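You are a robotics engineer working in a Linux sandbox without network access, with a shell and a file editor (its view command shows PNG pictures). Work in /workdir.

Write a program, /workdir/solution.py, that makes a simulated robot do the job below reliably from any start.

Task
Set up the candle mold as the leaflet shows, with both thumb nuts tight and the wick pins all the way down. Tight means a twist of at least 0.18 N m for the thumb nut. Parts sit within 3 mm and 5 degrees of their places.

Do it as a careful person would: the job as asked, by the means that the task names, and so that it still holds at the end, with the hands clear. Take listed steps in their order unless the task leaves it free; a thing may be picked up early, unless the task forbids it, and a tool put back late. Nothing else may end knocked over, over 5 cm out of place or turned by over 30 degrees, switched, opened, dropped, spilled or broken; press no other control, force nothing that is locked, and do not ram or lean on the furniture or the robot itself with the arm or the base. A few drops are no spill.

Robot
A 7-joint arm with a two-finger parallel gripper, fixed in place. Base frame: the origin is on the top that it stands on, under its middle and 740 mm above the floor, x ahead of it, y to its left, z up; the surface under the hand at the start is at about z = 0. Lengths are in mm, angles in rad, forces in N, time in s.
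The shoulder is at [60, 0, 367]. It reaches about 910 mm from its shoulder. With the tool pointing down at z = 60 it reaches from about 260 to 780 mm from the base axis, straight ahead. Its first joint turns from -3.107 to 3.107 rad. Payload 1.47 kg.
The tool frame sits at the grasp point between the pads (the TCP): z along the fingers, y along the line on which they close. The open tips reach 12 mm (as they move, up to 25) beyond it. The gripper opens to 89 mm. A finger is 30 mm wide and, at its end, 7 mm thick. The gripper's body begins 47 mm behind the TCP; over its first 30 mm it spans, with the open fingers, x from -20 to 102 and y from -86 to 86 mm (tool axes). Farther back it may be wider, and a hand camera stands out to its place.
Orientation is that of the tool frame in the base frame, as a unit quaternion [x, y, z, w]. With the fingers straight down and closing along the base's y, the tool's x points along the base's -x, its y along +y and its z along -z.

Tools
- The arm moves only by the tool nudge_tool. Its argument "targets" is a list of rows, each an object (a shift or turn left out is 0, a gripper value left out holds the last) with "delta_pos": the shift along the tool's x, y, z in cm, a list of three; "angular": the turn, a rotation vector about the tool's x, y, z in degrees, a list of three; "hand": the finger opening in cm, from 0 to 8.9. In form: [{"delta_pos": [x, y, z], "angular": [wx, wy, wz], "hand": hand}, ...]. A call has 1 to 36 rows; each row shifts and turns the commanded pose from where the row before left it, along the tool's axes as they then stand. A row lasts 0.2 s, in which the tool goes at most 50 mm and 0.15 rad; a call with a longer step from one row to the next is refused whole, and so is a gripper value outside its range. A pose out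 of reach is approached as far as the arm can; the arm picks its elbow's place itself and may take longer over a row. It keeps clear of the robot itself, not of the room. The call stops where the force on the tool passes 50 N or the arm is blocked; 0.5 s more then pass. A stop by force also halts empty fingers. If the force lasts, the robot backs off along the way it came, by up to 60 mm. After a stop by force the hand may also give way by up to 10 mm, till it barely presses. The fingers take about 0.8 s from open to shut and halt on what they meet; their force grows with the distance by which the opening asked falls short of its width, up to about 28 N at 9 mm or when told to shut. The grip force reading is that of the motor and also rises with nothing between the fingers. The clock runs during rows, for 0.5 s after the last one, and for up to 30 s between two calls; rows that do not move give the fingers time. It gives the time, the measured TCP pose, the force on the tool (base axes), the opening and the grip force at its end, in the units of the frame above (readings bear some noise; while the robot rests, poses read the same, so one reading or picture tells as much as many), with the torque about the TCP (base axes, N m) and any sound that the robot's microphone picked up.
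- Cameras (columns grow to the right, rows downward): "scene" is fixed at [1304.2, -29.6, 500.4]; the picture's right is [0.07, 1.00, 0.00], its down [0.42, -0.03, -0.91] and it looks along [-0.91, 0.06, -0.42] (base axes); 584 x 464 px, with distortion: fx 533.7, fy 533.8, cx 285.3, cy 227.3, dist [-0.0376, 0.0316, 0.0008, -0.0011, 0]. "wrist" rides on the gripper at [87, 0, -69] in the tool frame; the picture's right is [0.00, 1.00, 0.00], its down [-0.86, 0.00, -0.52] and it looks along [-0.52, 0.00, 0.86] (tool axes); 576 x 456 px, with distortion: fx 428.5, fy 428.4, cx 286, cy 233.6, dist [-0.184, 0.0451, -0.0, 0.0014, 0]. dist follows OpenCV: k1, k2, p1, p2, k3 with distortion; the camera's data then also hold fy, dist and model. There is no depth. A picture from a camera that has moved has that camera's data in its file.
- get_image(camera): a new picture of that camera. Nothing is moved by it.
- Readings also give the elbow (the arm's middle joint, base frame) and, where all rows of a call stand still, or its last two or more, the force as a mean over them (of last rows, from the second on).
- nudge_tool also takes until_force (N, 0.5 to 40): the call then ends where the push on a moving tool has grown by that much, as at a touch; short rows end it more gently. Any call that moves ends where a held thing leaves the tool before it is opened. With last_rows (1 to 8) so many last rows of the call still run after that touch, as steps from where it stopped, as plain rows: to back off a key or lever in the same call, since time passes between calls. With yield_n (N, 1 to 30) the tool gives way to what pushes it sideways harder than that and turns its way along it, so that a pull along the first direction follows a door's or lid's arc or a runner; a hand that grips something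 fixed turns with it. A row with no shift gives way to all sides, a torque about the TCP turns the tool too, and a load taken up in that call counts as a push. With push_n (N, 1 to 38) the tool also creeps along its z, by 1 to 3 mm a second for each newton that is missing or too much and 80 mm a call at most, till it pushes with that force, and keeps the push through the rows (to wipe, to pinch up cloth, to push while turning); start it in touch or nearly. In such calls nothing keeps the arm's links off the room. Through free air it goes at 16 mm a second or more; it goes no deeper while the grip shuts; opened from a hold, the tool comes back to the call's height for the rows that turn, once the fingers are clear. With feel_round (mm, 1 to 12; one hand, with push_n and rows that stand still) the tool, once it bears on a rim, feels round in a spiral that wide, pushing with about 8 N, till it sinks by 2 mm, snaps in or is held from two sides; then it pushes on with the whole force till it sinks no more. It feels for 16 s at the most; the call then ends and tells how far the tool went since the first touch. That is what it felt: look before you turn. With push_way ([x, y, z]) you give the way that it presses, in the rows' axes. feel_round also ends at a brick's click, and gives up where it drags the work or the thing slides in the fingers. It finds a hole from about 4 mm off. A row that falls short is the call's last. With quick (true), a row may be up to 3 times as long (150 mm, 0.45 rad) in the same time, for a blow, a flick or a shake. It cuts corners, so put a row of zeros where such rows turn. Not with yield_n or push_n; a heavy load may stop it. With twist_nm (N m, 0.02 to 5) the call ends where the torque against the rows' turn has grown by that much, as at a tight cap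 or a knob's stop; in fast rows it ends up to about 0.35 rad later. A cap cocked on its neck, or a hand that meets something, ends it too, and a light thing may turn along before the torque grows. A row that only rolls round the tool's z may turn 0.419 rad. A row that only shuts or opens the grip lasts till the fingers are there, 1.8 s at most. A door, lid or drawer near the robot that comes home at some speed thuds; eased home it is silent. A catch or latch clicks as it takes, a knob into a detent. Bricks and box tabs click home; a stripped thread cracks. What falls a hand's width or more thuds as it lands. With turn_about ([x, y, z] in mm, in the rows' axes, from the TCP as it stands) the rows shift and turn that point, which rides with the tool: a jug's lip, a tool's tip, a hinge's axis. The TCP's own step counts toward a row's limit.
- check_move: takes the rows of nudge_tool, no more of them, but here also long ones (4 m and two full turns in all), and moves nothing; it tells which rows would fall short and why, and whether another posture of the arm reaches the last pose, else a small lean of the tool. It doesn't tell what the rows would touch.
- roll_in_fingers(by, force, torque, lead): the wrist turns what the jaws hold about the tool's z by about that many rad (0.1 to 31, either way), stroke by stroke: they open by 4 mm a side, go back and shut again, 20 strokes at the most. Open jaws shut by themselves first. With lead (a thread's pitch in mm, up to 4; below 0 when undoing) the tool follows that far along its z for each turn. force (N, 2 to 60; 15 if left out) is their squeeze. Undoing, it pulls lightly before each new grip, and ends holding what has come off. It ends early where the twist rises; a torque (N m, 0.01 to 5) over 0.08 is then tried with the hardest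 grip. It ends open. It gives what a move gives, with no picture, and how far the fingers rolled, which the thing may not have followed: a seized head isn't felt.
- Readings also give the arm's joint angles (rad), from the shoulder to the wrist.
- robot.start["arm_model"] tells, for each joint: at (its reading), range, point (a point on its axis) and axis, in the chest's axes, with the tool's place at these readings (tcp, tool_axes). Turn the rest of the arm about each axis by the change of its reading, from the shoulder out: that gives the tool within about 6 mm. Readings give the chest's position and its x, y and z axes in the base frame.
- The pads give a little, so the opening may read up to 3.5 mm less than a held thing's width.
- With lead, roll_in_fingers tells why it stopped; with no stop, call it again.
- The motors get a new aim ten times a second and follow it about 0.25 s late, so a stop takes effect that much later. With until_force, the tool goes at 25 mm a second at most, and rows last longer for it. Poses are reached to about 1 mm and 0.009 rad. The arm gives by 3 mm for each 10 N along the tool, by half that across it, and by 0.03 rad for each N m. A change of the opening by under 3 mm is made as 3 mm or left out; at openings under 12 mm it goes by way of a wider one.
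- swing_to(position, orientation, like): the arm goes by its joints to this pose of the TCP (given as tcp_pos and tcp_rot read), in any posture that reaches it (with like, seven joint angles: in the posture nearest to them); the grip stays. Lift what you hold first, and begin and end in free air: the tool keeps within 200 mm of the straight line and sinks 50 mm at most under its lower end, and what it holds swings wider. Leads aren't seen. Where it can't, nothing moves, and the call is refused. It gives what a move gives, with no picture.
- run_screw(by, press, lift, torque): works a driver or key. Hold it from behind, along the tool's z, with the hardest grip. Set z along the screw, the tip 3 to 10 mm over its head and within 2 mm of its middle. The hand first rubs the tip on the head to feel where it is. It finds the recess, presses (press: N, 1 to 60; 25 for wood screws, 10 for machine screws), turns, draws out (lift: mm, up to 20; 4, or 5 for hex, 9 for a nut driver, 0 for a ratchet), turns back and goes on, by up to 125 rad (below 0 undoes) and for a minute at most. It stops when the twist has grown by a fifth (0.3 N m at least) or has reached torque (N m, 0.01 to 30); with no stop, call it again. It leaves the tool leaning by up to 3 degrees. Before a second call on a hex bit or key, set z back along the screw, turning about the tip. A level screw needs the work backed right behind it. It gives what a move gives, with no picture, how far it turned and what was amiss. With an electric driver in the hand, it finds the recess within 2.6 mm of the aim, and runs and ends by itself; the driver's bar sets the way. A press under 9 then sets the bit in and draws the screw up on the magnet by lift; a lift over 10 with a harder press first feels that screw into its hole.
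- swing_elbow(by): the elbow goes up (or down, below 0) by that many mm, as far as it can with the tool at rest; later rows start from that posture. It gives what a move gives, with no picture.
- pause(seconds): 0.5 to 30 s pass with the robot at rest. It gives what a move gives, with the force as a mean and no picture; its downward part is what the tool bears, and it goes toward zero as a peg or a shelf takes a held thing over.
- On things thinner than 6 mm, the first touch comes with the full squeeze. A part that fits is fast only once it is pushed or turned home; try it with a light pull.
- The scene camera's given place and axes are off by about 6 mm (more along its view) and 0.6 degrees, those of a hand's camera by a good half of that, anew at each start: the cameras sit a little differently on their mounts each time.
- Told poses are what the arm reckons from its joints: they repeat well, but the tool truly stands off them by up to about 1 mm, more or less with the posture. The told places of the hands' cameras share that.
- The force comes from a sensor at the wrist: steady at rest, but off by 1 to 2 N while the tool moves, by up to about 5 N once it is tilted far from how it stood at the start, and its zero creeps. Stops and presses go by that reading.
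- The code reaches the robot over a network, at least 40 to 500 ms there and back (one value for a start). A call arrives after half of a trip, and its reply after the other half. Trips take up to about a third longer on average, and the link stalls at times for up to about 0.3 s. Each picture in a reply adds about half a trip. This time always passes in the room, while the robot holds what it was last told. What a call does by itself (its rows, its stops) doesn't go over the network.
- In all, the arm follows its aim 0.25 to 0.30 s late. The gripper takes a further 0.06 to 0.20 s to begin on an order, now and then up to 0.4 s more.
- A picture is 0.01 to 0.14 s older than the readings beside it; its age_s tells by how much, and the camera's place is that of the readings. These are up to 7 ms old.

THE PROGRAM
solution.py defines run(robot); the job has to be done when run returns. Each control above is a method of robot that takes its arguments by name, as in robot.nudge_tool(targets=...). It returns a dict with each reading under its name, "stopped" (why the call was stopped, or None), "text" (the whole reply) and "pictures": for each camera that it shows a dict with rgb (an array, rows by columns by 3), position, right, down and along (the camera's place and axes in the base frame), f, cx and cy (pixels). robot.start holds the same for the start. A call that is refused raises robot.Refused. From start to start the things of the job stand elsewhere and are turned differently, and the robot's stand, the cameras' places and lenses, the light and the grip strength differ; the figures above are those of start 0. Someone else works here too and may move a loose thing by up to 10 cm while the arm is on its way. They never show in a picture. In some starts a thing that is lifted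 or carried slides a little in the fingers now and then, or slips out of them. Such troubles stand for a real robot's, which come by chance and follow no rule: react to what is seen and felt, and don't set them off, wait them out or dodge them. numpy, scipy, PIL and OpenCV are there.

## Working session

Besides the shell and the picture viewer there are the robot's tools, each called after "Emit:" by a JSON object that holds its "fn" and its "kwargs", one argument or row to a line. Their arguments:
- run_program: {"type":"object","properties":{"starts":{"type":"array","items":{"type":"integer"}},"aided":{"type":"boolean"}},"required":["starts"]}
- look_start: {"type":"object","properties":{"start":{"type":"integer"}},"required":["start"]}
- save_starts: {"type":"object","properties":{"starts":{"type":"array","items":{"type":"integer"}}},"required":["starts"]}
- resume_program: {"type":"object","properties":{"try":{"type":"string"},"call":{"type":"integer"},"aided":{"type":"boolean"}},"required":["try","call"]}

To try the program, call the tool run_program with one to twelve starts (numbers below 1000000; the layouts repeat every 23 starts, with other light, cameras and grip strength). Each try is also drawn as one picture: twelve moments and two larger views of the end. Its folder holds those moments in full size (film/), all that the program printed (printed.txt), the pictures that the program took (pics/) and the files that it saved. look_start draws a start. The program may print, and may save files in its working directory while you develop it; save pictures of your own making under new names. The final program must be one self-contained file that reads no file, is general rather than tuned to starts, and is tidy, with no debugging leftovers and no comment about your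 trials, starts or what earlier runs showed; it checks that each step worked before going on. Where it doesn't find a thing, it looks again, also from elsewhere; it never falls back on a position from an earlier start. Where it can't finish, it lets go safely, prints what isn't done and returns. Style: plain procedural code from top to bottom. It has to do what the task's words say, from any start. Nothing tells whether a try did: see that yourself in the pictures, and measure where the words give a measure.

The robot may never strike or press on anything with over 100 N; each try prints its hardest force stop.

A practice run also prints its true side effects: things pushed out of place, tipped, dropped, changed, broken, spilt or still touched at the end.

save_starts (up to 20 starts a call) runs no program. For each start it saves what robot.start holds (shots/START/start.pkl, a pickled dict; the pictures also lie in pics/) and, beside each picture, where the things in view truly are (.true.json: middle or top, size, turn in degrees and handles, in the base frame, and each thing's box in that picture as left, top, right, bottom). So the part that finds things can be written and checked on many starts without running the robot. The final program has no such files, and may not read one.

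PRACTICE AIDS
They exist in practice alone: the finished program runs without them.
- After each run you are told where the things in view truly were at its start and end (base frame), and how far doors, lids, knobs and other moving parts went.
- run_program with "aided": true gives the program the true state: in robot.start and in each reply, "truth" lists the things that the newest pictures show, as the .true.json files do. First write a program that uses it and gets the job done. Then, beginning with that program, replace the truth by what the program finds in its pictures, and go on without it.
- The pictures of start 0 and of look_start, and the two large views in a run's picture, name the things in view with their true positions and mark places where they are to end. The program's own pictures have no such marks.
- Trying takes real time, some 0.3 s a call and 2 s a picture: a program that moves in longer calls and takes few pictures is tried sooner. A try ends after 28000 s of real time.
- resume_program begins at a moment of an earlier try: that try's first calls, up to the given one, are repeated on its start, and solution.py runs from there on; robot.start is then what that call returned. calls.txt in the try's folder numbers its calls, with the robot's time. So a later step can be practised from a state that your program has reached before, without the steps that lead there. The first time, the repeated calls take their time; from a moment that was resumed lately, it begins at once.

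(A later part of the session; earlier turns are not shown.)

```bash
cd /workdir; cat src/b_vision.py
```

```text
# ---------------------------------------------------------------- pictures

def balanced(rgb):
    """The picture with its colour cast and brightness evened out against the bench."""
    image = rgb.astype(np.float32)
    pixels = image[::4, ::4].reshape(-1, 3) + 1
    warmth = np.log(pixels[:, :2] / pixels[:, 1:])
    wooden = pixels[(warmth[:, 0] > 0.08) & (warmth[:, 0] < 0.48) & (warmth[:, 1] > 0.24)
                    & (warmth[:, 1] < 0.75) & (pixels[:, 0] > 70)]
    if len(wooden) < 300:
        return image
    lighter = wooden[wooden[:, 1] >= np.percentile(wooden[:, 1], 30)]
    return image * (BENCH_COLOUR / np.median(lighter, axis=0)).astype(np.float32)


def make_view(picture):
    pose = frame(picture["position"])
    axes = np.array([picture["right"], picture["down"], picture["along"]], float).T
    pose[:3, :3] = Rotation.from_matrix(axes).as_matrix()
    return {"image": balanced(picture["rgb"]), "told": pose, "pose": pose, "fingers": None,
            "focal": np.array([picture["f"], picture.get("fy", picture["f"])]),
            "middle": np.array([picture["cx"], picture["cy"]]),
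            "lens": np.array(picture.get("dist", np.zeros(5)), float)}


def project(view, points):
    """Pixels of base-frame points; what lies far outside the view lands off the picture."""
    local = (points - view["pose"][:3, 3]) @ view["pose"][:3, :3]
    depth = np.maximum(local[..., 2], 1.0)
    x, y = local[..., 0] / depth, local[..., 1] / depth
    k1, k2, p1, p2, k3 = view["lens"]
    square = np.minimum(x * x + y * y, 1.7)
    gain = 1 + square * (k1 + square * (k2 + square * k3))
    bent = np.stack([x * gain + 2 * p1 * x * y * (square < 1.7) + p2 * (square + 2 * np.minimum(x * x, 1.7)),
                     y * gain + 2 * p2 * x * y * (square < 1.7) + p1 * (square + 2 * np.minimum(y * y, 1.7))], -1)
    return bent * view["focal"] + view["middle"]


def sample(view, pixels, border=cv2.BORDER_REPLICATE):
    pixels = np.clip(pixels, -1000, 5000).astype(np.float32)
    return cv2.remap(view["image"], pixels[..., 0], pixels[..., 1], cv2.INTER_LINEAR,
                     borderMode=border, borderValue=tuple(BENCH_COLOUR))


def visible(view, points):
    """Which points are inside the picture and not behind a finger."""
    pixels = project(view, points)
    size = np.array(view["image"].shape[1::-1])
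    seen = ((pixels > 4) & (pixels < size - 5)).all(axis=1)
    if view["fingers"] is not None:
        to_tool = np.linalg.inv(view["tool"])
        eye = carry(to_tool, view["pose"][:3, 3])
        rays = carry(to_tool, points) - eye + 1e-9
        cuts = (view["fingers"][:, :, None] - eye) / rays
        enter, leave = cuts.min(axis=1).max(axis=2), cuts.max(axis=1).min(axis=2)
        seen &= ~((enter < leave) & (enter < 1)).any(axis=0)
    return seen


def plan_view(view, centre, reach, z, step):
    """The picture laid onto the level plane at z, and each cell's place on that plane."""
    ticks = np.arange(-reach, reach + step / 2, step)
    x, y = np.meshgrid(centre[0] + ticks, centre[1] + ticks)
    cells = np.stack([x, y, np.full_like(x, z)], -1)
    return sample(view, project(view, cells), cv2.BORDER_CONSTANT), cells


def log_ratio(image, first, second):
    return np.log((image[..., first] + 6) / (image[..., second] + 6))


def ramp(values, low, high):
    return np.clip((values - low) / (high - low), 0, 1).astype(np.float32)


def stencil(outlines, yaw, step, filled=True):
    """A kernel that takes the mean over these outlines, turned by yaw."""
    turned = [carry(level(0, 0, 0, yaw), outline)[:, :2] / step for outline in outlines]
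    half = int(max(np.linalg.norm(outline, axis=1).max() for outline in turned)) + 2
    kernel = np.zeros((2 * half + 1, 2 * half + 1), np.uint8)
    corners = [np.round((outline + half) * 16).astype(np.int32) for outline in turned]
    if filled:
        cv2.fillPoly(kernel, corners, 255, cv2.LINE_AA, 4)
    else:
        cv2.polylines(kernel, corners, True, 255, 1, cv2.LINE_AA, 4)
    return kernel.astype(np.float32) / kernel.sum()


def mean_over(feature, outlines, yaw, step, filled=True):
    return cv2.filter2D(feature, -1, stencil(outlines, yaw, step, filled))


def peaks(scores, yaws, cells, floor, count, spacing):
    """Level poses at the highest peaks of score maps, which are one for each yaw."""
    scores = np.array(scores)
    best = scores.max(axis=0)
    rows, columns = np.nonzero((best == maximum_filter(best, spacing)) & (best > floor))
    order = np.argsort(-best[rows, columns])[:count]
    return [level(*cells[row, column], yaws[scores[:, row, column].argmax()])
            for row, column in zip(rows[order], columns[order])]


# ---------------------------------------------------------------- fitting outlines

def silhouette(corners, eye):
    """The corners of a convex body that form its outline as seen from the eye."""
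    ahead = corners.mean(axis=0) - eye
    axes = np.linalg.svd(ahead[None])[2]
    local = (corners - eye) @ axes.T
    flat = (1000 * local[:, 1:] / local[:, :1]).astype(np.float32)
    return corners[cv2.convexHull(flat, returnPoints=False).ravel()]


def closed(corners, colour):
    """An outline: the starts and ends of its stretches, a point inside, its colour."""
    return corners, np.roll(corners, -1, axis=0), corners.mean(axis=0), colour


def plate_outline(eye):
    """The edges of the plate's top that face away from the eye."""
    starts, ends, inside, colour = closed(rectangle(*PLATE), BLUE)
    middles = (starts + ends) / 2
    far = ((middles - inside) * (eye - middles)).sum(axis=1) < 0
    return starts[far], ends[far], inside, colour


def outlines_of(kind, eye):
    """What shows of a part, in its own frame."""
    if kind == "plate":
        return [plate_outline(eye)]
    if kind == "mold":
        outlines = [plate_outline(eye)]
        for tube, x in TUBES.items():
            half = HALF[tube] - 3.0
            corners = np.vstack([ring(SIDES[tube], half, PLATE[2], x),
                                 ring(SIDES[tube], half, PLUG_TOP - 3.6, x),
                                 ring(SIDES[tube], half - 1.9, PLUG_TOP, x)])
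            outlines.append(closed(silhouette(corners, eye), RED))
        return outlines
    half = HALF[kind]
    if kind in TUBES:
        return [closed(ring(SIDES[kind], half - TUBE_WALL, 0), HOLLOW),
                closed(ring(SIDES[kind], half, 0), GREY)]
    if kind == "bridge":
        return [closed(rectangle(BRIDGE_HALF_LENGTH, half, 0), ANY_COLOUR)] + [
            closed(ring(0, radius, 0, x, 16), HOLE) for x, radius in BRIDGE_HOLES.items()]
    if kind == "nut":
        corners = np.vstack([ring(0, half, 0), ring(0, half, -HEIGHT[kind])])
        return [closed(silhouette(corners, eye), YELLOW), closed(ring(0, 3.1, 0, 0, 20), HOLE)]
    corners = np.vstack([ring(0, half - 2, 0), ring(0, half, -3.5), ring(0, half, -PIN_HEAD)])
    return [closed(silhouette(corners, eye), YELLOW)]


def find_edges(view, kind, pose, reach):
    """Looks across the part's expected outline for the real one, up to reach pixels away.

    Returns the outline's visible points, their normals and found pixels in the picture,
    whether an edge was found at each, and the share of the outline that is visible.
    """
    eye = carry(np.linalg.inv(pose), view["pose"][:3, 3])
    spacing = 3 * np.linalg.norm(eye) / view["focal"][0]
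    offsets = np.arange(-reach - 1.5, reach + 1.6, 0.25)
    parts, total = [], 0
    for starts, ends, inside, colour in outlines_of(kind, eye):
        counts = np.maximum(1, np.linalg.norm(ends - starts, axis=1) // spacing).astype(int)
        along = np.repeat(ends - starts, counts, axis=0)
        shares = np.concatenate([(np.arange(count) + 0.5) / count for count in counts] + [[]])
        points = np.repeat(starts, counts, axis=0) + along * shares[:, None]
        total += len(points)
        seen = visible(view, carry(pose, points))
        if not seen.any():
            continue
        points, along = points[seen], along[seen]
        pixels = project(view, carry(pose, points))
        tangents = project(view, carry(pose, points + 1e-3 * along)) - pixels
        tangents /= np.linalg.norm(tangents, axis=1, keepdims=True) + 1e-12
        outward = project(view, carry(pose, points + 1e-3 * (points - inside))) - pixels
        normals = tangents[:, ::-1] * [1, -1]
        normals *= np.sign((normals * outward).sum(axis=1, keepdims=True))
        lines = pixels[:, None] + offsets[:, None] * normals[:, None]
        profiles = sum(sample(view, lines + side * tangents[:, None]) for side in (-0.8, 0, 0.8)) / 3
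        slopes = -4 * gaussian_filter1d(profiles, 2.5, axis=1, order=1, mode="nearest")
        fall = np.linalg.norm(slopes, axis=2) / 1.5 if colour is ANY_COLOUR else slopes @ np.array(colour)
        crests = (fall[:, 1:-1] >= fall[:, :-2]) & (fall[:, 1:-1] > fall[:, 2:]) & (abs(offsets[1:-1]) <= reach)
        at = (fall[:, 1:-1] * crests).argmax(axis=1) + 1
        before, top, after = (fall[np.arange(len(at)), at + shift] for shift in (-1, 0, 1))
        shift = offsets[at] + 0.125 * np.clip((after - before) / (2 * top - before - after + 1e-6), -1, 1)
        found = (top > 3.5) & (abs(offsets[at]) <= reach)
        parts.append((points, normals, pixels + shift[:, None] * normals, found))
    if not parts:
        return np.zeros((0, 3)), np.zeros((0, 2)), np.zeros((0, 2)), np.zeros(0, bool), 0.0
    points, normals, pixels, found = (np.concatenate(column) for column in zip(*parts))
    return points, normals, pixels, found, len(points) / total


def misfit(view, pose, edges):
    points, normals, pixels = edges[:3]
    return ((project(view, carry(pose, points)) - pixels) * normals).sum(axis=1)


def softened(residuals, scale):
    """Residuals whose squares grow only slowly beyond the scale, so that strays count little."""
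    return np.sign(residuals) * np.sqrt(np.log1p((residuals / scale) ** 2))


def fit_part(view, kind, guess, slack, reaches=(5, 3, 2)):
    """The pose at which the part's outline lies on the picture's edges.

    Also returns the share of the visible outline that fits, and the share that is visible.
    """
    change = np.zeros(6)
    for reach in reaches:
        edges = find_edges(view, kind, guess @ frame(change[:3], change[3:]), reach)
        found = edges[3]
        if found.sum() < 12:
            return guess, 0.0, edges[4]

        def residuals(scaled):
            trial = scaled * slack
            errors = misfit(view, guess @ frame(trial[:3], trial[3:]), edges)[found]
            return np.r_[softened(errors, reach / 3), scaled]

        change = least_squares(residuals, change / slack, method="lm", xtol=1e-4, ftol=1e-4).x * slack
    pose = guess @ frame(change[:3], change[3:])
    return pose, np.mean(found & (abs(misfit(view, pose, edges)) < 0.9)), edges[4]


# ---------------------------------------------------------------- finding things

def guess_mold(view, centre, reach):
    """Where three red plugs stand in a row on a blue plate."""
    step = 3.0
    plan, cells = plan_view(view, centre, reach, 23.0, step)
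    red = ramp(log_ratio(plan, 0, 1), 0.5, 0.75)
    blue = ramp(log_ratio(plan, 2, 0), -0.25, 0.0)
    plugs = [ring(0, 19, 0, x) for x in TUBES.values()]
    plate = [rectangle(135, 33, 0)]
    yaws = np.radians(np.arange(0, 180, 4))
    scores = [(mean_over(red, plugs, yaw, step) - mean_over(red, plate, yaw, step, False))
              * mean_over(blue, plate, yaw, step, False) for yaw in yaws]
    return [raised(pose, -23.0) for pose in peaks(scores, yaws, cells, 0.15, 1, 25)]


def guess_tubes(view, kind, centre, reach, top):
    """Where a thin grey rim of this shape shows."""
    step = 1.25
    plan, cells = plan_view(view, centre, reach, top, step)
    shape = cv2.getStructuringElement(cv2.MORPH_ELLIPSE, (7, 7))
    rims = ramp(cv2.morphologyEx(plan @ np.float32(GREY), cv2.MORPH_TOPHAT, shape), 4, 25)
    dark = ramp(plan[..., 2], 130, 70)
    sides, half = SIDES[kind], HALF[kind]
    yaws = np.radians(np.arange(0, 360 / sides, 5)) if sides else [0.0]
    inside = mean_over(dark, [ring(0, 15, 0)], 0, step)
    scores = [inside * mean_over(rims, [ring(sides, half - TUBE_WALL / 2, 0)], yaw, step, False)
              for yaw in yaws]
    return peaks(scores, yaws, cells, 0.25, 3, 25)


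def guess_bridge(view, centre, reach, top):
    """Where dark dots on brown wood are spaced like the bridge's holes."""
    step = 1.0
    plan, cells = plan_view(view, centre, reach + BRIDGE_HALF_LENGTH, top, step)
    around = np.dstack([mean_over(plan[..., channel], [ring(0, 7, 0)], 0, step, False) for channel in range(3)])
    closing = cv2.morphologyEx(plan[..., 0], cv2.MORPH_CLOSE, np.ones((11, 11), np.uint8))
    darkness = 1 - cv2.GaussianBlur(plan[..., 0], (0, 0), 0.9) / (np.minimum(around[..., 0], closing) + 5)
    brown = (abs(log_ratio(around, 0, 1) - 0.34) < 0.18) & (abs(log_ratio(around, 1, 2) - 0.25) < 0.22)
    dots = np.array([pose[:2, 3] for pose in peaks([darkness * brown], [0.0], cells, 0.33, 40, 11)])
    holes = np.array(list(BRIDGE_HOLES))
    guesses = []
    for first, second in itertools.combinations(dots, 2):
        length = np.linalg.norm(second - first)
        along = (second - first) / length
        for one, other in itertools.combinations(holes, 2):
            if abs(length - (other - one)) < 2 + 0.015 * length:
                middle = (first + second) / 2 - along * (one + other) / 2
                gaps = np.linalg.norm((middle + holes[:, None] * along)[:, None] - dots, axis=2).min(axis=1)
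                if (gaps < 3).sum() >= 3:
                    guesses.append((np.minimum(gaps, 5).sum(), *middle, np.arctan2(along[1], along[0])))
    return [level(x, y, top, yaw) for _, x, y, yaw in sorted(guesses)[:2]]


def guess_yellow(view, kind, centre, reach, top):
    """Where a yellow spot as large as a nut or a pin's head shows."""
    step, depth = 1.25, 5.0 if kind == "nut" else 13.0
    plan, cells = plan_view(view, centre, reach, top - depth, step)
    yellow = ramp(log_ratio(plan, 1, 2), 0.62, 0.85) * ramp(log_ratio(plan, 0, 1), 0.75, 0.6)
    score = mean_over(yellow, [ring(0, HALF[kind] + 2, 0)], 0, step)
    spots = peaks([cv2.GaussianBlur(score, (0, 0), 2)], [0.0], cells, 0.3, 8, 11)
    return [raised(pose, depth) for pose in spots]


def find_standing(view, kind, centre, reach):
    """The parts of a kind that stand within reach of the centre, as (quality, pose)."""
    top = PIN_TOP_IN_BLOCK if kind == "pin" else HEIGHT[kind]
    if kind in TUBES:
        guesses = guess_tubes(view, kind, centre, reach, top)
    elif kind == "bridge":
        guesses = guess_bridge(view, centre, reach, top)
    else:
        guesses = guess_yellow(view, kind, centre, reach, top)
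    found = []
    for guess in guesses:
        scale = view["focal"][0] / np.linalg.norm(guess[:3, 3] - view["pose"][:3, 3])
        widest = max(2.5, (2 if kind in TUBES else 4) * scale)
        pose, fitting, shown = fit_part(view, kind, guess, STANDING, (widest, (widest + 2) / 2, 2))
        if fitting > MIN_FIT[kind] and shown > 0.5:
            found.append((fitting * shown * min(scale, 2), pose))
    return sorted(found, key=lambda item: -item[0])
```

```bash
cd /workdir; cat dev/lib.py dev/t1.py dev/base.py dev/sheet.py dev/zoom.py; cat solution.py; nproc; free -g
```

```text
import glob,json,pickle,sys,time,os
import numpy as np, cv2
np.set_printoptions(suppress=True,precision=2,linewidth=200)
exec(''.join(open(f).read() for f in sorted(glob.glob('/workdir/src/[a-y]_*.py'))))
def loadpic(f):
    j=json.load(open(f[:-4]+'.json')); j['rgb']=cv2.imread(f)[:,:,::-1].copy(); return j
def start(s): return pickle.load(open(f'/workdir/shots/{s}/start.pkl','rb'))
NAMES={'round mold tube':'round tube','square mold tube':'square tube','hexagonal mold tube':'hexagonal tube','wick bridge':'bridge','wick pin':'pin','thumb nut':'nut'}
def truth(s): return [(NAMES[t['name']],np.array(t['centre']),t['yaw']) for t in json.load(open(f'/workdir/shots/{s%23}/pics/000_scene.true.json'))['things'] if t['name'] in NAMES]
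def overlay(view,kind,pose,k=2,reach=2):
    im=cv2.resize(np.clip(view['image'],0,255).astype(np.uint8)[...,::-1],None,fx=k,fy=k,interpolation=cv2.INTER_CUBIC)
    e=find_edges(view,kind,pose,reach); m=misfit(view,pose,e)
    for p,f,r in zip(project(view,carry(pose,e[0])),e[3],m):
        cv2.circle(im,(int((p[0]+.5)*k*4-2),int((p[1]+.5)*k*4-2)),4,(0,255,0) if f and abs(r)<.9 else (255,0,255),-1,cv2.LINE_AA,2)
    return im
exec(open('/workdir/dev/lib.py').read())
for k in MIN_FIT: MIN_FIT[k]=.35
for s in range(40):
    d=start(s); T=truth(s); t0=time.time()
    pins=[c for k,c,y in T if k=='pin']; 
    g=guess_mold(make_view(d['pictures']['scene']),(300,150),750)
    out=f'{s} mold '+(f"{g[0][:2,3].round()} d={np.linalg.norm(g[0][:2,3]-np.mean(pins,0)[:2]):.0f}" if g else 'NONE')
    v=make_view(d['pictures']['wrist']); tool=frame(d['tcp_pos'],Rotation.from_quat(d['tcp_rot']).as_rotvec()); v['tool']=tool; v['fingers']=hand_boxes(88.8)[:8]
    for kind in SIDES:
        res=find_standing(v,kind,v['pose'][:2,3]+[270,0],400)
        tr=[c for k,c,y in T if k==kind]; hit=set()
        for q,p in res:
            ds=[np.linalg.norm(p[:2,3]-c[:2]) for c in tr]; _,f,sh=fit_part(v,kind,p,STANDING,(2,))
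            out+=f' {kind[0]}{"" if min(ds)<15 else "!!FP"}:{f:.2f}'
            if min(ds)<15: hit.add(int(np.argmin(ds)))
        for i,c in enumerate(tr):
            if i not in hit and visible(v,np.array([[c[0]+a,c[1]+b,111 if kind=='pin' else c[2]*2] for a in(-12,12) for b in (-12,12)])).all(): out+=f' MISS-{kind}'
    print(out,f'{time.time()-t0:.1f}s')
import numpy as np, pickle, time
from scipy.spatial.transform import Rotation as Rot
def down(yaw):
    return Rot.from_euler('z',yaw).as_matrix()@np.diag([-1.,1,-1])
class A:
    pass
def mk(robot):
    a=A(); a.r=robot; a.last=robot.start; a.p=np.array(robot.start['tcp_pos']); a.R=Rot.from_quat(robot.start['tcp_rot']).as_matrix(); a.log=[]
    return a
def show(r,tag=''):
    print(tag,'t',r['time_s'],'p',r['tcp_pos'],'q',r['tcp_rot'],'F',r['ft_force'],'T',r['ft_torque'],'w',r['grip_width'],'g',r['gripper_force'],'j',r['joint angles'],'stop',r['stopped'],list(r.get('pictures',{})))
def rows_to(p0,R0,p,R,hand=None,step=45,ang=0.14):
    rv=Rot.from_matrix(R0.T@R).as_rotvec()
    n=int(max(1,np.ceil(np.linalg.norm(p-p0)/step),np.ceil(np.linalg.norm(rv)/ang)))
    rows=[];Rc=R0
    for i in range(n):
        row={'delta_pos':(Rc.T@(p-p0)/n/10).tolist(),'angular':np.degrees(rv/n).tolist()}
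        if hand is not None: row['hand']=hand/10
        rows.append(row); Rc=Rc@Rot.from_rotvec(rv/n).as_matrix()
    return rows
def upd(a,r):
    a.last=r; a.p=np.array(r['tcp_pos']); a.R=Rot.from_quat(r['tcp_rot']).as_matrix(); a.log.append(r); return r
def move(a,p,R=None,hand=None,step=45,**k):
    R=a.R if R is None else R
    rows=rows_to(a.p,a.R,np.array(p,float),R,hand,step)
    r=a.r.nudge_tool(targets=rows,**k); upd(a,r); show(r,f'move {np.round(p,1)}'); return r
def swing(a,p,R,like=None):
    k={} if like is None else {'like':like}
    r=a.r.swing_to(position=list(map(float,p)),orientation=Rot.from_matrix(R).as_quat().tolist(),**k); upd(a,r); show(r,f'swing {np.round(p,1)}'); return r
def pic(a,cam='wrist'):
    r=a.r.get_image(camera=cam); a.log.append(r); return r
def pause(a,s=0.5,quiet=True):
    r=a.r.pause(seconds=s); a.last=r; a.log.append(r)
    if not quiet: show(r,'  pause')
    return r
def lookpose(aim,yaw,dist,tilt=0):
    R=down(yaw)@Rot.from_euler('y',tilt).as_matrix()
    cam=np.array(aim,float)-dist*R@np.array([-.5167,0,.8562])
    return cam-R@np.array([87,0,-69.]),R
def fine(a,p,R,n=4,quiet=False):
    p=np.array(p,float)
    for k in range(n):
        r=a.r.nudge_tool(targets=rows_to(a.p,a.R,p,R)+[{}]*3); upd(a,r)
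        e=a.p-p; ea=Rot.from_matrix(a.R@R.T).as_rotvec()
        if not quiet: print('   fine',np.round(e,1),np.round(ea*1000,1),r['ft_force'])
        if np.linalg.norm(e)<0.25 and np.linalg.norm(ea)<0.002: break
def hand(a,w):
    r=a.r.nudge_tool(targets=[{'hand':w/10}]); upd(a,r); show(r,f'hand {w}'); return r
def go(a,way,hand=None,rest=0,tag='go',**k):
    rows=[];p0,R0=a.c
    for p,R,st in way:
        p=np.array(p,float); rows+=rows_to(p0,R0,p,R,hand,st); p0,R0=p,R
    r=a.r.nudge_tool(targets=rows+[{}]*rest,**k); upd(a,r); a.c=(p0,R0)
    if r['stopped']: a.c=(np.r_[p0[:2],a.p[2]],R0)
    if tag: show(r,tag)
    return r
def aim(a,p,R,pts=((0,0,0),),tol=.3,n=10):
    p=np.array(p,float);pts=np.array(pts,float)
    for k in range(n):
        go(a,[(p+[0,0,4],Rot.from_rotvec([0,0,.03]).as_matrix()@R,45),(p,R,45)],rest=4,tag=None)
        e=(a.p+pts@a.R.T)-(p+pts@R.T); print('   aim',np.round(e[:,:2].ravel(),1))
        if np.linalg.norm(e[:,:2],axis=1).max()<tol: break
        a.c=(a.c[0]+(a.p-p)*.25,a.c[1])
import sys,glob,cv2,os
sys.path.insert(0,'/workdir/dev')
from mont import tile
d=sys.argv[1]; fs=sorted(glob.glob(d+'/pics/*_wrist.png'))
if len(sys.argv)>2:
    a,b=int(sys.argv[2]),int(sys.argv[3]); fs=fs[a:b]
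cols=int(sys.argv[4]) if len(sys.argv)>4 else 3
ims=[]
for f in fs:
    im=cv2.imread(f); cv2.putText(im,os.path.basename(f)[:-10],(5,22),0,0.7,(0,255,0),2); ims.append(im)
w=576 if cols<=3 else 1900//cols
cv2.imwrite('/workdir/view/sheet.png',tile(ims,cols,w,int(w*456/576)))
print(len(fs))
import sys,cv2,numpy as np
def zoom(specs,out='/workdir/view/zoom.png',k=5,cols=2):
    ims=[]
    for f,x0,y0,w,h in specs:
        im=cv2.imread(f) if isinstance(f,str) else f
        c=np.zeros((h,w,3),np.uint8); s=im[max(y0,0):y0+h,max(x0,0):x0+w]; c[max(-y0,0):max(-y0,0)+s.shape[0],max(-x0,0):max(-x0,0)+s.shape[1]]=s
        c=cv2.resize(c,None,fx=k,fy=k,interpolation=cv2.INTER_CUBIC)
        for x in range((x0//20+1)*20,x0+w,20):
            X=int((x-x0+.5)*k); cv2.line(c,(X,0),(X,8),(0,255,0),1); cv2.putText(c,str(x),(X-12,20),0,0.4,(0,255,0),1)
        for y in range((y0//20+1)*20,y0+h,20):
            Y=int((y-y0+.5)*k); cv2.line(c,(0,Y),(8,Y),(0,255,0),1); cv2.putText(c,str(y),(10,Y+4),0,0.4,(0,255,0),1)
        ims.append(c)
    H=max(i.shape[0] for i in ims);W=max(i.shape[1] for i in ims)
    rows=(len(ims)+cols-1)//cols
    M=np.zeros((rows*H,cols*W,3),np.uint8)
    for i,im in enumerate(ims): M[(i//cols)*H:(i//cols)*H+im.shape[0],(i%cols)*W:(i%cols)*W+im.shape[1]]=im
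    cv2.imwrite(out,M)
import numpy as np, pickle, time
from scipy.spatial.transform import Rotation as Rot
def down(yaw):
    return Rot.from_euler('z',yaw).as_matrix()@np.diag([-1.,1,-1])
class A:
    pass
def mk(robot):
    a=A(); a.r=robot; a.last=robot.start; a.p=np.array(robot.start['tcp_pos']); a.R=Rot.from_quat(robot.start['tcp_rot']).as_matrix(); a.log=[]
    return a
def show(r,tag=''):
    print(tag,'t',r['time_s'],'p',r['tcp_pos'],'q',r['tcp_rot'],'F',r['ft_force'],'T',r['ft_torque'],'w',r['grip_width'],'g',r['gripper_force'],'j',r['joint angles'],'stop',r['stopped'],list(r.get('pictures',{})))
def rows_to(p0,R0,p,R,hand=None,step=45,ang=0.14):
    rv=Rot.from_matrix(R0.T@R).as_rotvec()
    n=int(max(1,np.ceil(np.linalg.norm(p-p0)/step),np.ceil(np.linalg.norm(rv)/ang)))
    rows=[];Rc=R0
    for i in range(n):
        row={'delta_pos':(Rc.T@(p-p0)/n/10).tolist(),'angular':np.degrees(rv/n).tolist()}
        if hand is not None: row['hand']=hand/10
        rows.append(row); Rc=Rc@Rot.from_rotvec(rv/n).as_matrix()
    return rows
def upd(a,r):
    a.last=r; a.p=np.array(r['tcp_pos']); a.R=Rot.from_quat(r['tcp_rot']).as_matrix(); a.log.append(r); return r
def move(a,p,R=None,hand=None,step=45,**k):
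    R=a.R if R is None else R
    rows=rows_to(a.p,a.R,np.array(p,float),R,hand,step)
    r=a.r.nudge_tool(targets=rows,**k); upd(a,r); show(r,f'move {np.round(p,1)}'); return r
def swing(a,p,R,like=None):
    k={} if like is None else {'like':like}
    r=a.r.swing_to(position=list(map(float,p)),orientation=Rot.from_matrix(R).as_quat().tolist(),**k); upd(a,r); show(r,f'swing {np.round(p,1)}'); return r
def pic(a,cam='wrist'):
    r=a.r.get_image(camera=cam); a.log.append(r); return r
def pause(a,s=0.5,quiet=True):
    r=a.r.pause(seconds=s); a.last=r; a.log.append(r)
    if not quiet: show(r,'  pause')
    return r
def lookpose(aim,yaw,dist,tilt=0):
    R=down(yaw)@Rot.from_euler('y',tilt).as_matrix()
    cam=np.array(aim,float)-dist*R@np.array([-.5167,0,.8562])
    return cam-R@np.array([87,0,-69.]),R
def fine(a,p,R,n=4,quiet=False):
    p=np.array(p,float)
    for k in range(n):
        r=a.r.nudge_tool(targets=rows_to(a.p,a.R,p,R)+[{}]*3); upd(a,r)
        e=a.p-p; ea=Rot.from_matrix(a.R@R.T).as_rotvec()
        if not quiet: print('   fine',np.round(e,1),np.round(ea*1000,1),r['ft_force'])
        if np.linalg.norm(e)<0.25 and np.linalg.norm(ea)<0.002: break
def hand(a,w):
    r=a.r.nudge_tool(targets=[{'hand':w/10}]); upd(a,r); show(r,f'hand {w}'); return r
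def go(a,way,hand=None,rest=0,tag='go',**k):
    rows=[];p0,R0=a.c
    for p,R,st in way:
        p=np.array(p,float); rows+=rows_to(p0,R0,p,R,hand,st); p0,R0=p,R
    r=a.r.nudge_tool(targets=rows+[{}]*rest,**k); upd(a,r); a.c=(p0,R0)
    if r['stopped']: a.c=(np.r_[p0[:2],a.p[2]],R0)
    if tag: show(r,tag)
    return r
def aim(a,p,R,pts=((0,0,0),),tol=.3,n=10):
    p=np.array(p,float);pts=np.array(pts,float)
    for k in range(n):
        go(a,[(p+[0,0,4],Rot.from_rotvec([0,0,.03]).as_matrix()@R,45),(p,R,45)],rest=4,tag=None)
        e=(a.p+pts@a.R.T)-(p+pts@R.T); print('   aim',np.round(e[:,:2].ravel(),1))
        if np.linalg.norm(e[:,:2],axis=1).max()<tol: break
        a.c=(a.c[0]+(a.p-p)*.25,a.c[1])
def run(robot):
    a=mk(robot)
    R=down(np.pi); B=np.array([449.5,91.9])
    swing(a,[400,0,200],R,[0,0,0,2.3,0,0.8,0.0]); a.c=(np.array([400,0,200.]),R)
    for c,yaw,u in [((321.6,-66.5),180,-72),((425.7,229.4),179,0),((234,161),136,72)]:
        Rg=down(np.radians(yaw))
        go(a,[((*c,170),Rg,45),((*c,56),Rg,30)],hand=75,rest=3); hand(a,0)
        t=B+[u,0]
        go(a,[((*c,170),Rg,45),((*t,170),R,45),((*t,95),R,30)],rest=3); pic(a)
        go(a,[((*t,65),R,2)],until_force=6); hand(a,70); go(a,[((*t,170),R,45)])
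    c=(531,-125.6); Rg=down(np.radians(142.25))
    go(a,[((*c,170),Rg,45),((*c,28),Rg,30)],hand=45,rest=3); aim(a,(*c,27.5),Rg,tol=.3); pic(a); hand(a,0); pic(a)
    go(a,[((*c,170),Rg,45),((*B,170),R,45),((*B,125),R,30)],rest=3); aim(a,(*B,122),R,[(125,0,0),(-125,0,0)],.45); pic(a); pic(a,'scene')
    go(a,[((*B,90),R,1.5)],until_force=6); pause(a,.5,False); pic(a)
    hand(a,45); go(a,[((*B,200),R,45)]); pause(a); pic(a)
    for c,yaw,u in [((623,46),90,125),((764,-38),180,-125)]:
        Rg=down(np.radians(yaw)); t=B+[u,0]
        go(a,[((*c,170),Rg,45),((*c,28),Rg,30)],hand=45,rest=3); aim(a,(*c,27.5),Rg,tol=.3); pic(a); hand(a,0); pic(a)
        go(a,[((*c,170),Rg,45),((*t,170),R,45),((*t,137),R,30)],rest=3); aim(a,(*t,135),R,[(0,0,27)],.3); pic(a)
        go(a,[((*t,115),R,1.5)],until_force=4); pause(a,.5,False); pic(a)
        for k in range(4):
            r=robot.roll_in_fingers(by=31,lead=1.0,torque=0.3,force=15); upd(a,r); print(r['text']); pic(a)
            if r['stopped']: break
        a.c=(a.p,a.R)
        hand(a,45); go(a,[((*t,200),a.R,45)]); go(a,[((*t,200),R,45)]); pause(a); pic(a)
    pickle.dump(a.log,open('log.pkl','wb'))
2
               total        used        free      shared  buff/cache   available
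Mem:               3           0           3           0           0           3
Swap:              0           0           0
```

View /workdir/start0/pics/000_scene.png

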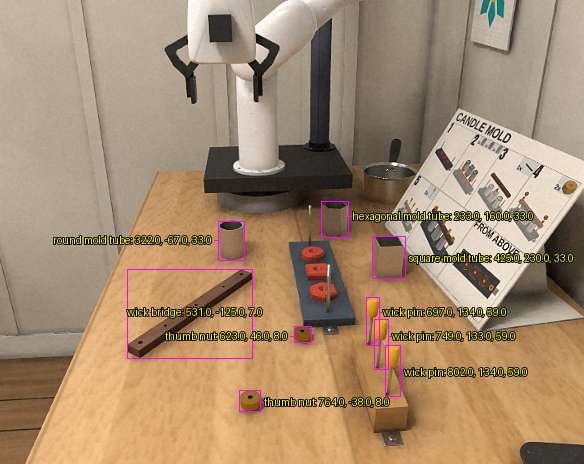

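View /workdir/start0/pics/000_wrist.png

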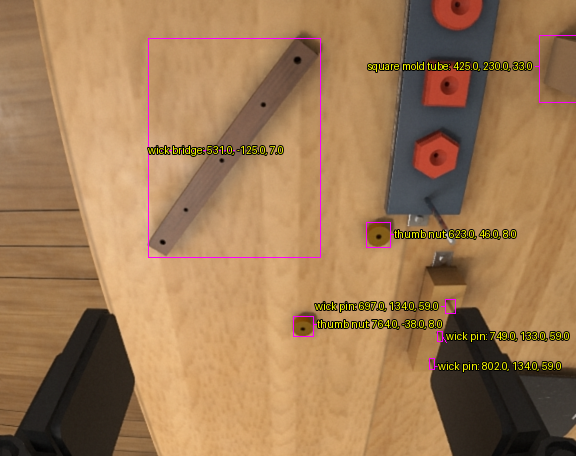

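```bash
cd /workdir; cat shots/0/pics/000_scene.true.json | head -80; cat dev/tab.py; cat dev/mont.py; cat dev/ba1.py
```

```text
{"time_s": 0.0, "things": [{"name": "round mold tube", "centre": [322.0, -67.0, 33.0], "size": [50.0, 50.0, 66.0], "yaw": -163.0, "tilt": 0, "foot_top_z": [0.0, 66.0], "box": [218, 221, 244, 260]}, {"name": "square mold tube", "centre": [425.0, 230.0, 33.0], "size": [47.0, 47.0, 66.0], "yaw": 89.0, "tilt": 0, "foot_top_z": [0.0, 66.0], "box": [372, 236, 405, 278]}, {"name": "hexagonal mold tube", "centre": [233.0, 160.0, 33.0], "size": [57.0, 49.0, 66.0], "yaw": 136.0, "tilt": 0, "foot_top_z": [0.0, 66.0], "box": [321, 201, 348, 237]}, {"name": "wick bridge", "centre": [531.0, -125.0, 7.0], "size": [280.0, 26.0, 14.0], "yaw": 142.0, "tilt": 0, "foot_top_z": [0.0, 14.0], "box": [127, 269, 252, 358]}, {"name": "wick pin", "centre": [697.0, 134.0, 59.0], "size": [16.0, 16.0, 105.0], "yaw": 0.0, "tilt": 2, "foot_top_z": [6.0, 112.0], "box": [366, 297, 379, 345]}, {"name": "wick pin", "centre": [749.0, 133.0, 59.0], "size": [16.0, 16.0, 105.0], "yaw": 0.0, "tilt": 1, "foot_top_z": [6.0, 111.0], "box": [374, 319, 388, 369]}, {"name": "wick pin", "centre": [802.0, 134.0, 59.0], "size": [16.0, 16.0, 105.0], "yaw": 0.0, "tilt": 1, "foot_top_z": [6.0, 111.0], "box": [385, 345, 400, 396]}, {"name": "thumb nut", "centre": [764.0, -38.0, 8.0], "size": [27.0, 27.0, 15.0], "yaw": 48.0, "tilt": 0, "foot_top_z": [0.0, 15.0], "box": [239, 390, 260, 411]}, {"name": "thumb nut", "centre": [623.0, 46.0, 8.0], "size": [27.0, 27.0, 15.0], "yaw": -53.0, "tilt": 0, "foot_top_z": [0.0, 15.0], "box": [294, 326, 311, 342]}]}import json,pickle,numpy as np
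for s in range(40):
    t=json.load(open(f'shots/{s}/pics/000_scene.true.json'))['things']
    d=pickle.load(open(f'shots/{s}/start.pkl','rb'))
    out=[]
    for x in t:
        n={'round mold tube':'R','square mold tube':'S','hexagonal mold tube':'H','wick bridge':'B','wick pin':'p','thumb nut':'n'}.get(x['name'],x['name'])
        out.append(f"{n}({x['centre'][0]:.0f},{x['centre'][1]:.0f}"+(f",{x['yaw']:.0f}" if n in 'SHB' else '')+")")
    print(s,' '.join(out))
    if s<3 or s==23: print([ (x['name'],x['size'],x['foot_top_z']) for x in t])
for s in range(0,40):
    d=pickle.load(open(f'shots/{s}/start.pkl','rb'))
    w=d['pictures']['wrist'];c=d['pictures']['scene']
    print(s,d['tcp_pos'],d['tcp_rot'],d['joint angles'],w['rgb'].shape,w['f'],w['dist'][:2],c['position'],c['f'],d['chest position'])
import pickle,numpy as np,cv2,sys
def load(s): return pickle.load(open(f'/workdir/shots/{s}/start.pkl','rb'))
def tile(ims,cols,w=584,h=464):
    rows=(len(ims)+cols-1)//cols
    M=np.zeros((rows*h,cols*w,3),np.uint8)
    for i,im in enumerate(ims):
        M[(i//cols)*h:(i//cols+1)*h,(i%cols)*w:(i%cols+1)*w]=cv2.resize(im,(w,h),interpolation=cv2.INTER_AREA)
    return M
if __name__=='__main__':
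  for cam in ['scene','wrist']:
    for k,rg in enumerate([range(0,12),range(12,24)]):
        ims=[]
        for s in rg:
            im=load(s)['pictures'][cam]['rgb'][:,:,::-1].copy()
            cv2.putText(im,str(s),(5,25),0,0.9,(0,255,0),2)
            ims.append(im)
        cv2.imwrite(f'view/m_{cam}{k}.png',tile(ims,4,500,397))
import sys;sys.path.insert(0,'/workdir/dev')
from cam import *
fs=sorted(glob.glob('/workdir/runs/005_start0/pics/*_wrist.png'))
fs=[fs[i] for i in [1,2,3,4,5,6,7,8,9,-5,-1]]
PP=[loadpic(f) for f in fs]
names='x y yaw tx ty tz rx ry rz pitch zp z1 z2 rr rs rh ch L W z0'.split()
x0=np.array([450,93.5,0,0,0,0,0,0,0,72,16,26,31,22,20.5,21.5,3,140,40,0])
def bodies(x):
    g=dict(zip(names,x)); out=[]
    for n,r,c in[(48,g['rr'],-g['pitch']),(4,g['rs'],0),(6,g['rh'],g['pitch'])]:
        out.append(np.r_[ring(n,r,g['zp'],(c,0)),ring(n,r,g['z1'],(c,0)),ring(n,r-g['ch'],g['z2'],(c,0))])
    out.append(np.array([[a*g['L'],b*g['W'],z] for z in(g['zp'],g['z0']) for a in(-1,1) for b in(-1,1)]))
    return [pose(b,g['x'],g['y'],g['yaw']) for b in out]
def cal(x): return np.r_[x[3:6],x[6:9]/1000]
x=x0.astype(float)
for it,rg in enumerate([8,4,3,2,2]):
    obs=[];B=bodies(x)
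    for k,p in enumerate(PP):
        v=view(p,cal(x)); im=p['rgb'].astype(float)
        red=im[...,0]-im[...,1]; blue=im[...,2]-im[...,0]
        for b,W in enumerate(B):
            s=hull_samples(v,W,3 if b<3 else 6); uv,n=normals(v,W,s)
            m,ok=snap(red if b<3 else blue,uv,n,rg,6)
            if b==3: ok&=(s[0]<4)&(s[1]<4)
            obs.append((k,b,tuple(a[ok] for a in s),m[ok],n[ok]))
    def res(x,split=False):
        B=bodies(x);V=[view(p,cal(x)) for p in PP];r=[]
        for k,b,(i,j,t),m,n in obs:
            r.append(((proj(V[k],B[b][i]*(1-t)+B[b][j]*t)-m)*n).sum(1))
        return r if split else np.r_[np.concatenate(r),(x-x0)[9:]*0.05,[(x[9]-72)*10]*400]
    o=least_squares(res,x,loss='soft_l1',f_scale=.4); x=o.x
    print(np.median(abs(o.fun)),len(o.fun))
print({n:round(float(a),3) for n,a in zip(names,x)})
r=res(x,True)
for k in range(len(PP)):
    rr=[(a,ob[4]) for a,ob in zip(r,obs) if ob[0]==k]
    a=np.concatenate([q[0] for q in rr]);n=np.concatenate([q[1] for q in rr]); ok=abs(a)<2
    sh=np.linalg.lstsq(n[ok],a[ok],rcond=None)[0]
    print(k,len(a),np.round(np.median(abs(a)),2),np.round(sh,2),np.round(np.median(abs(a-n@sh)),2))
np.save('/workdir/dev/cal0.npy',cal(x))
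```

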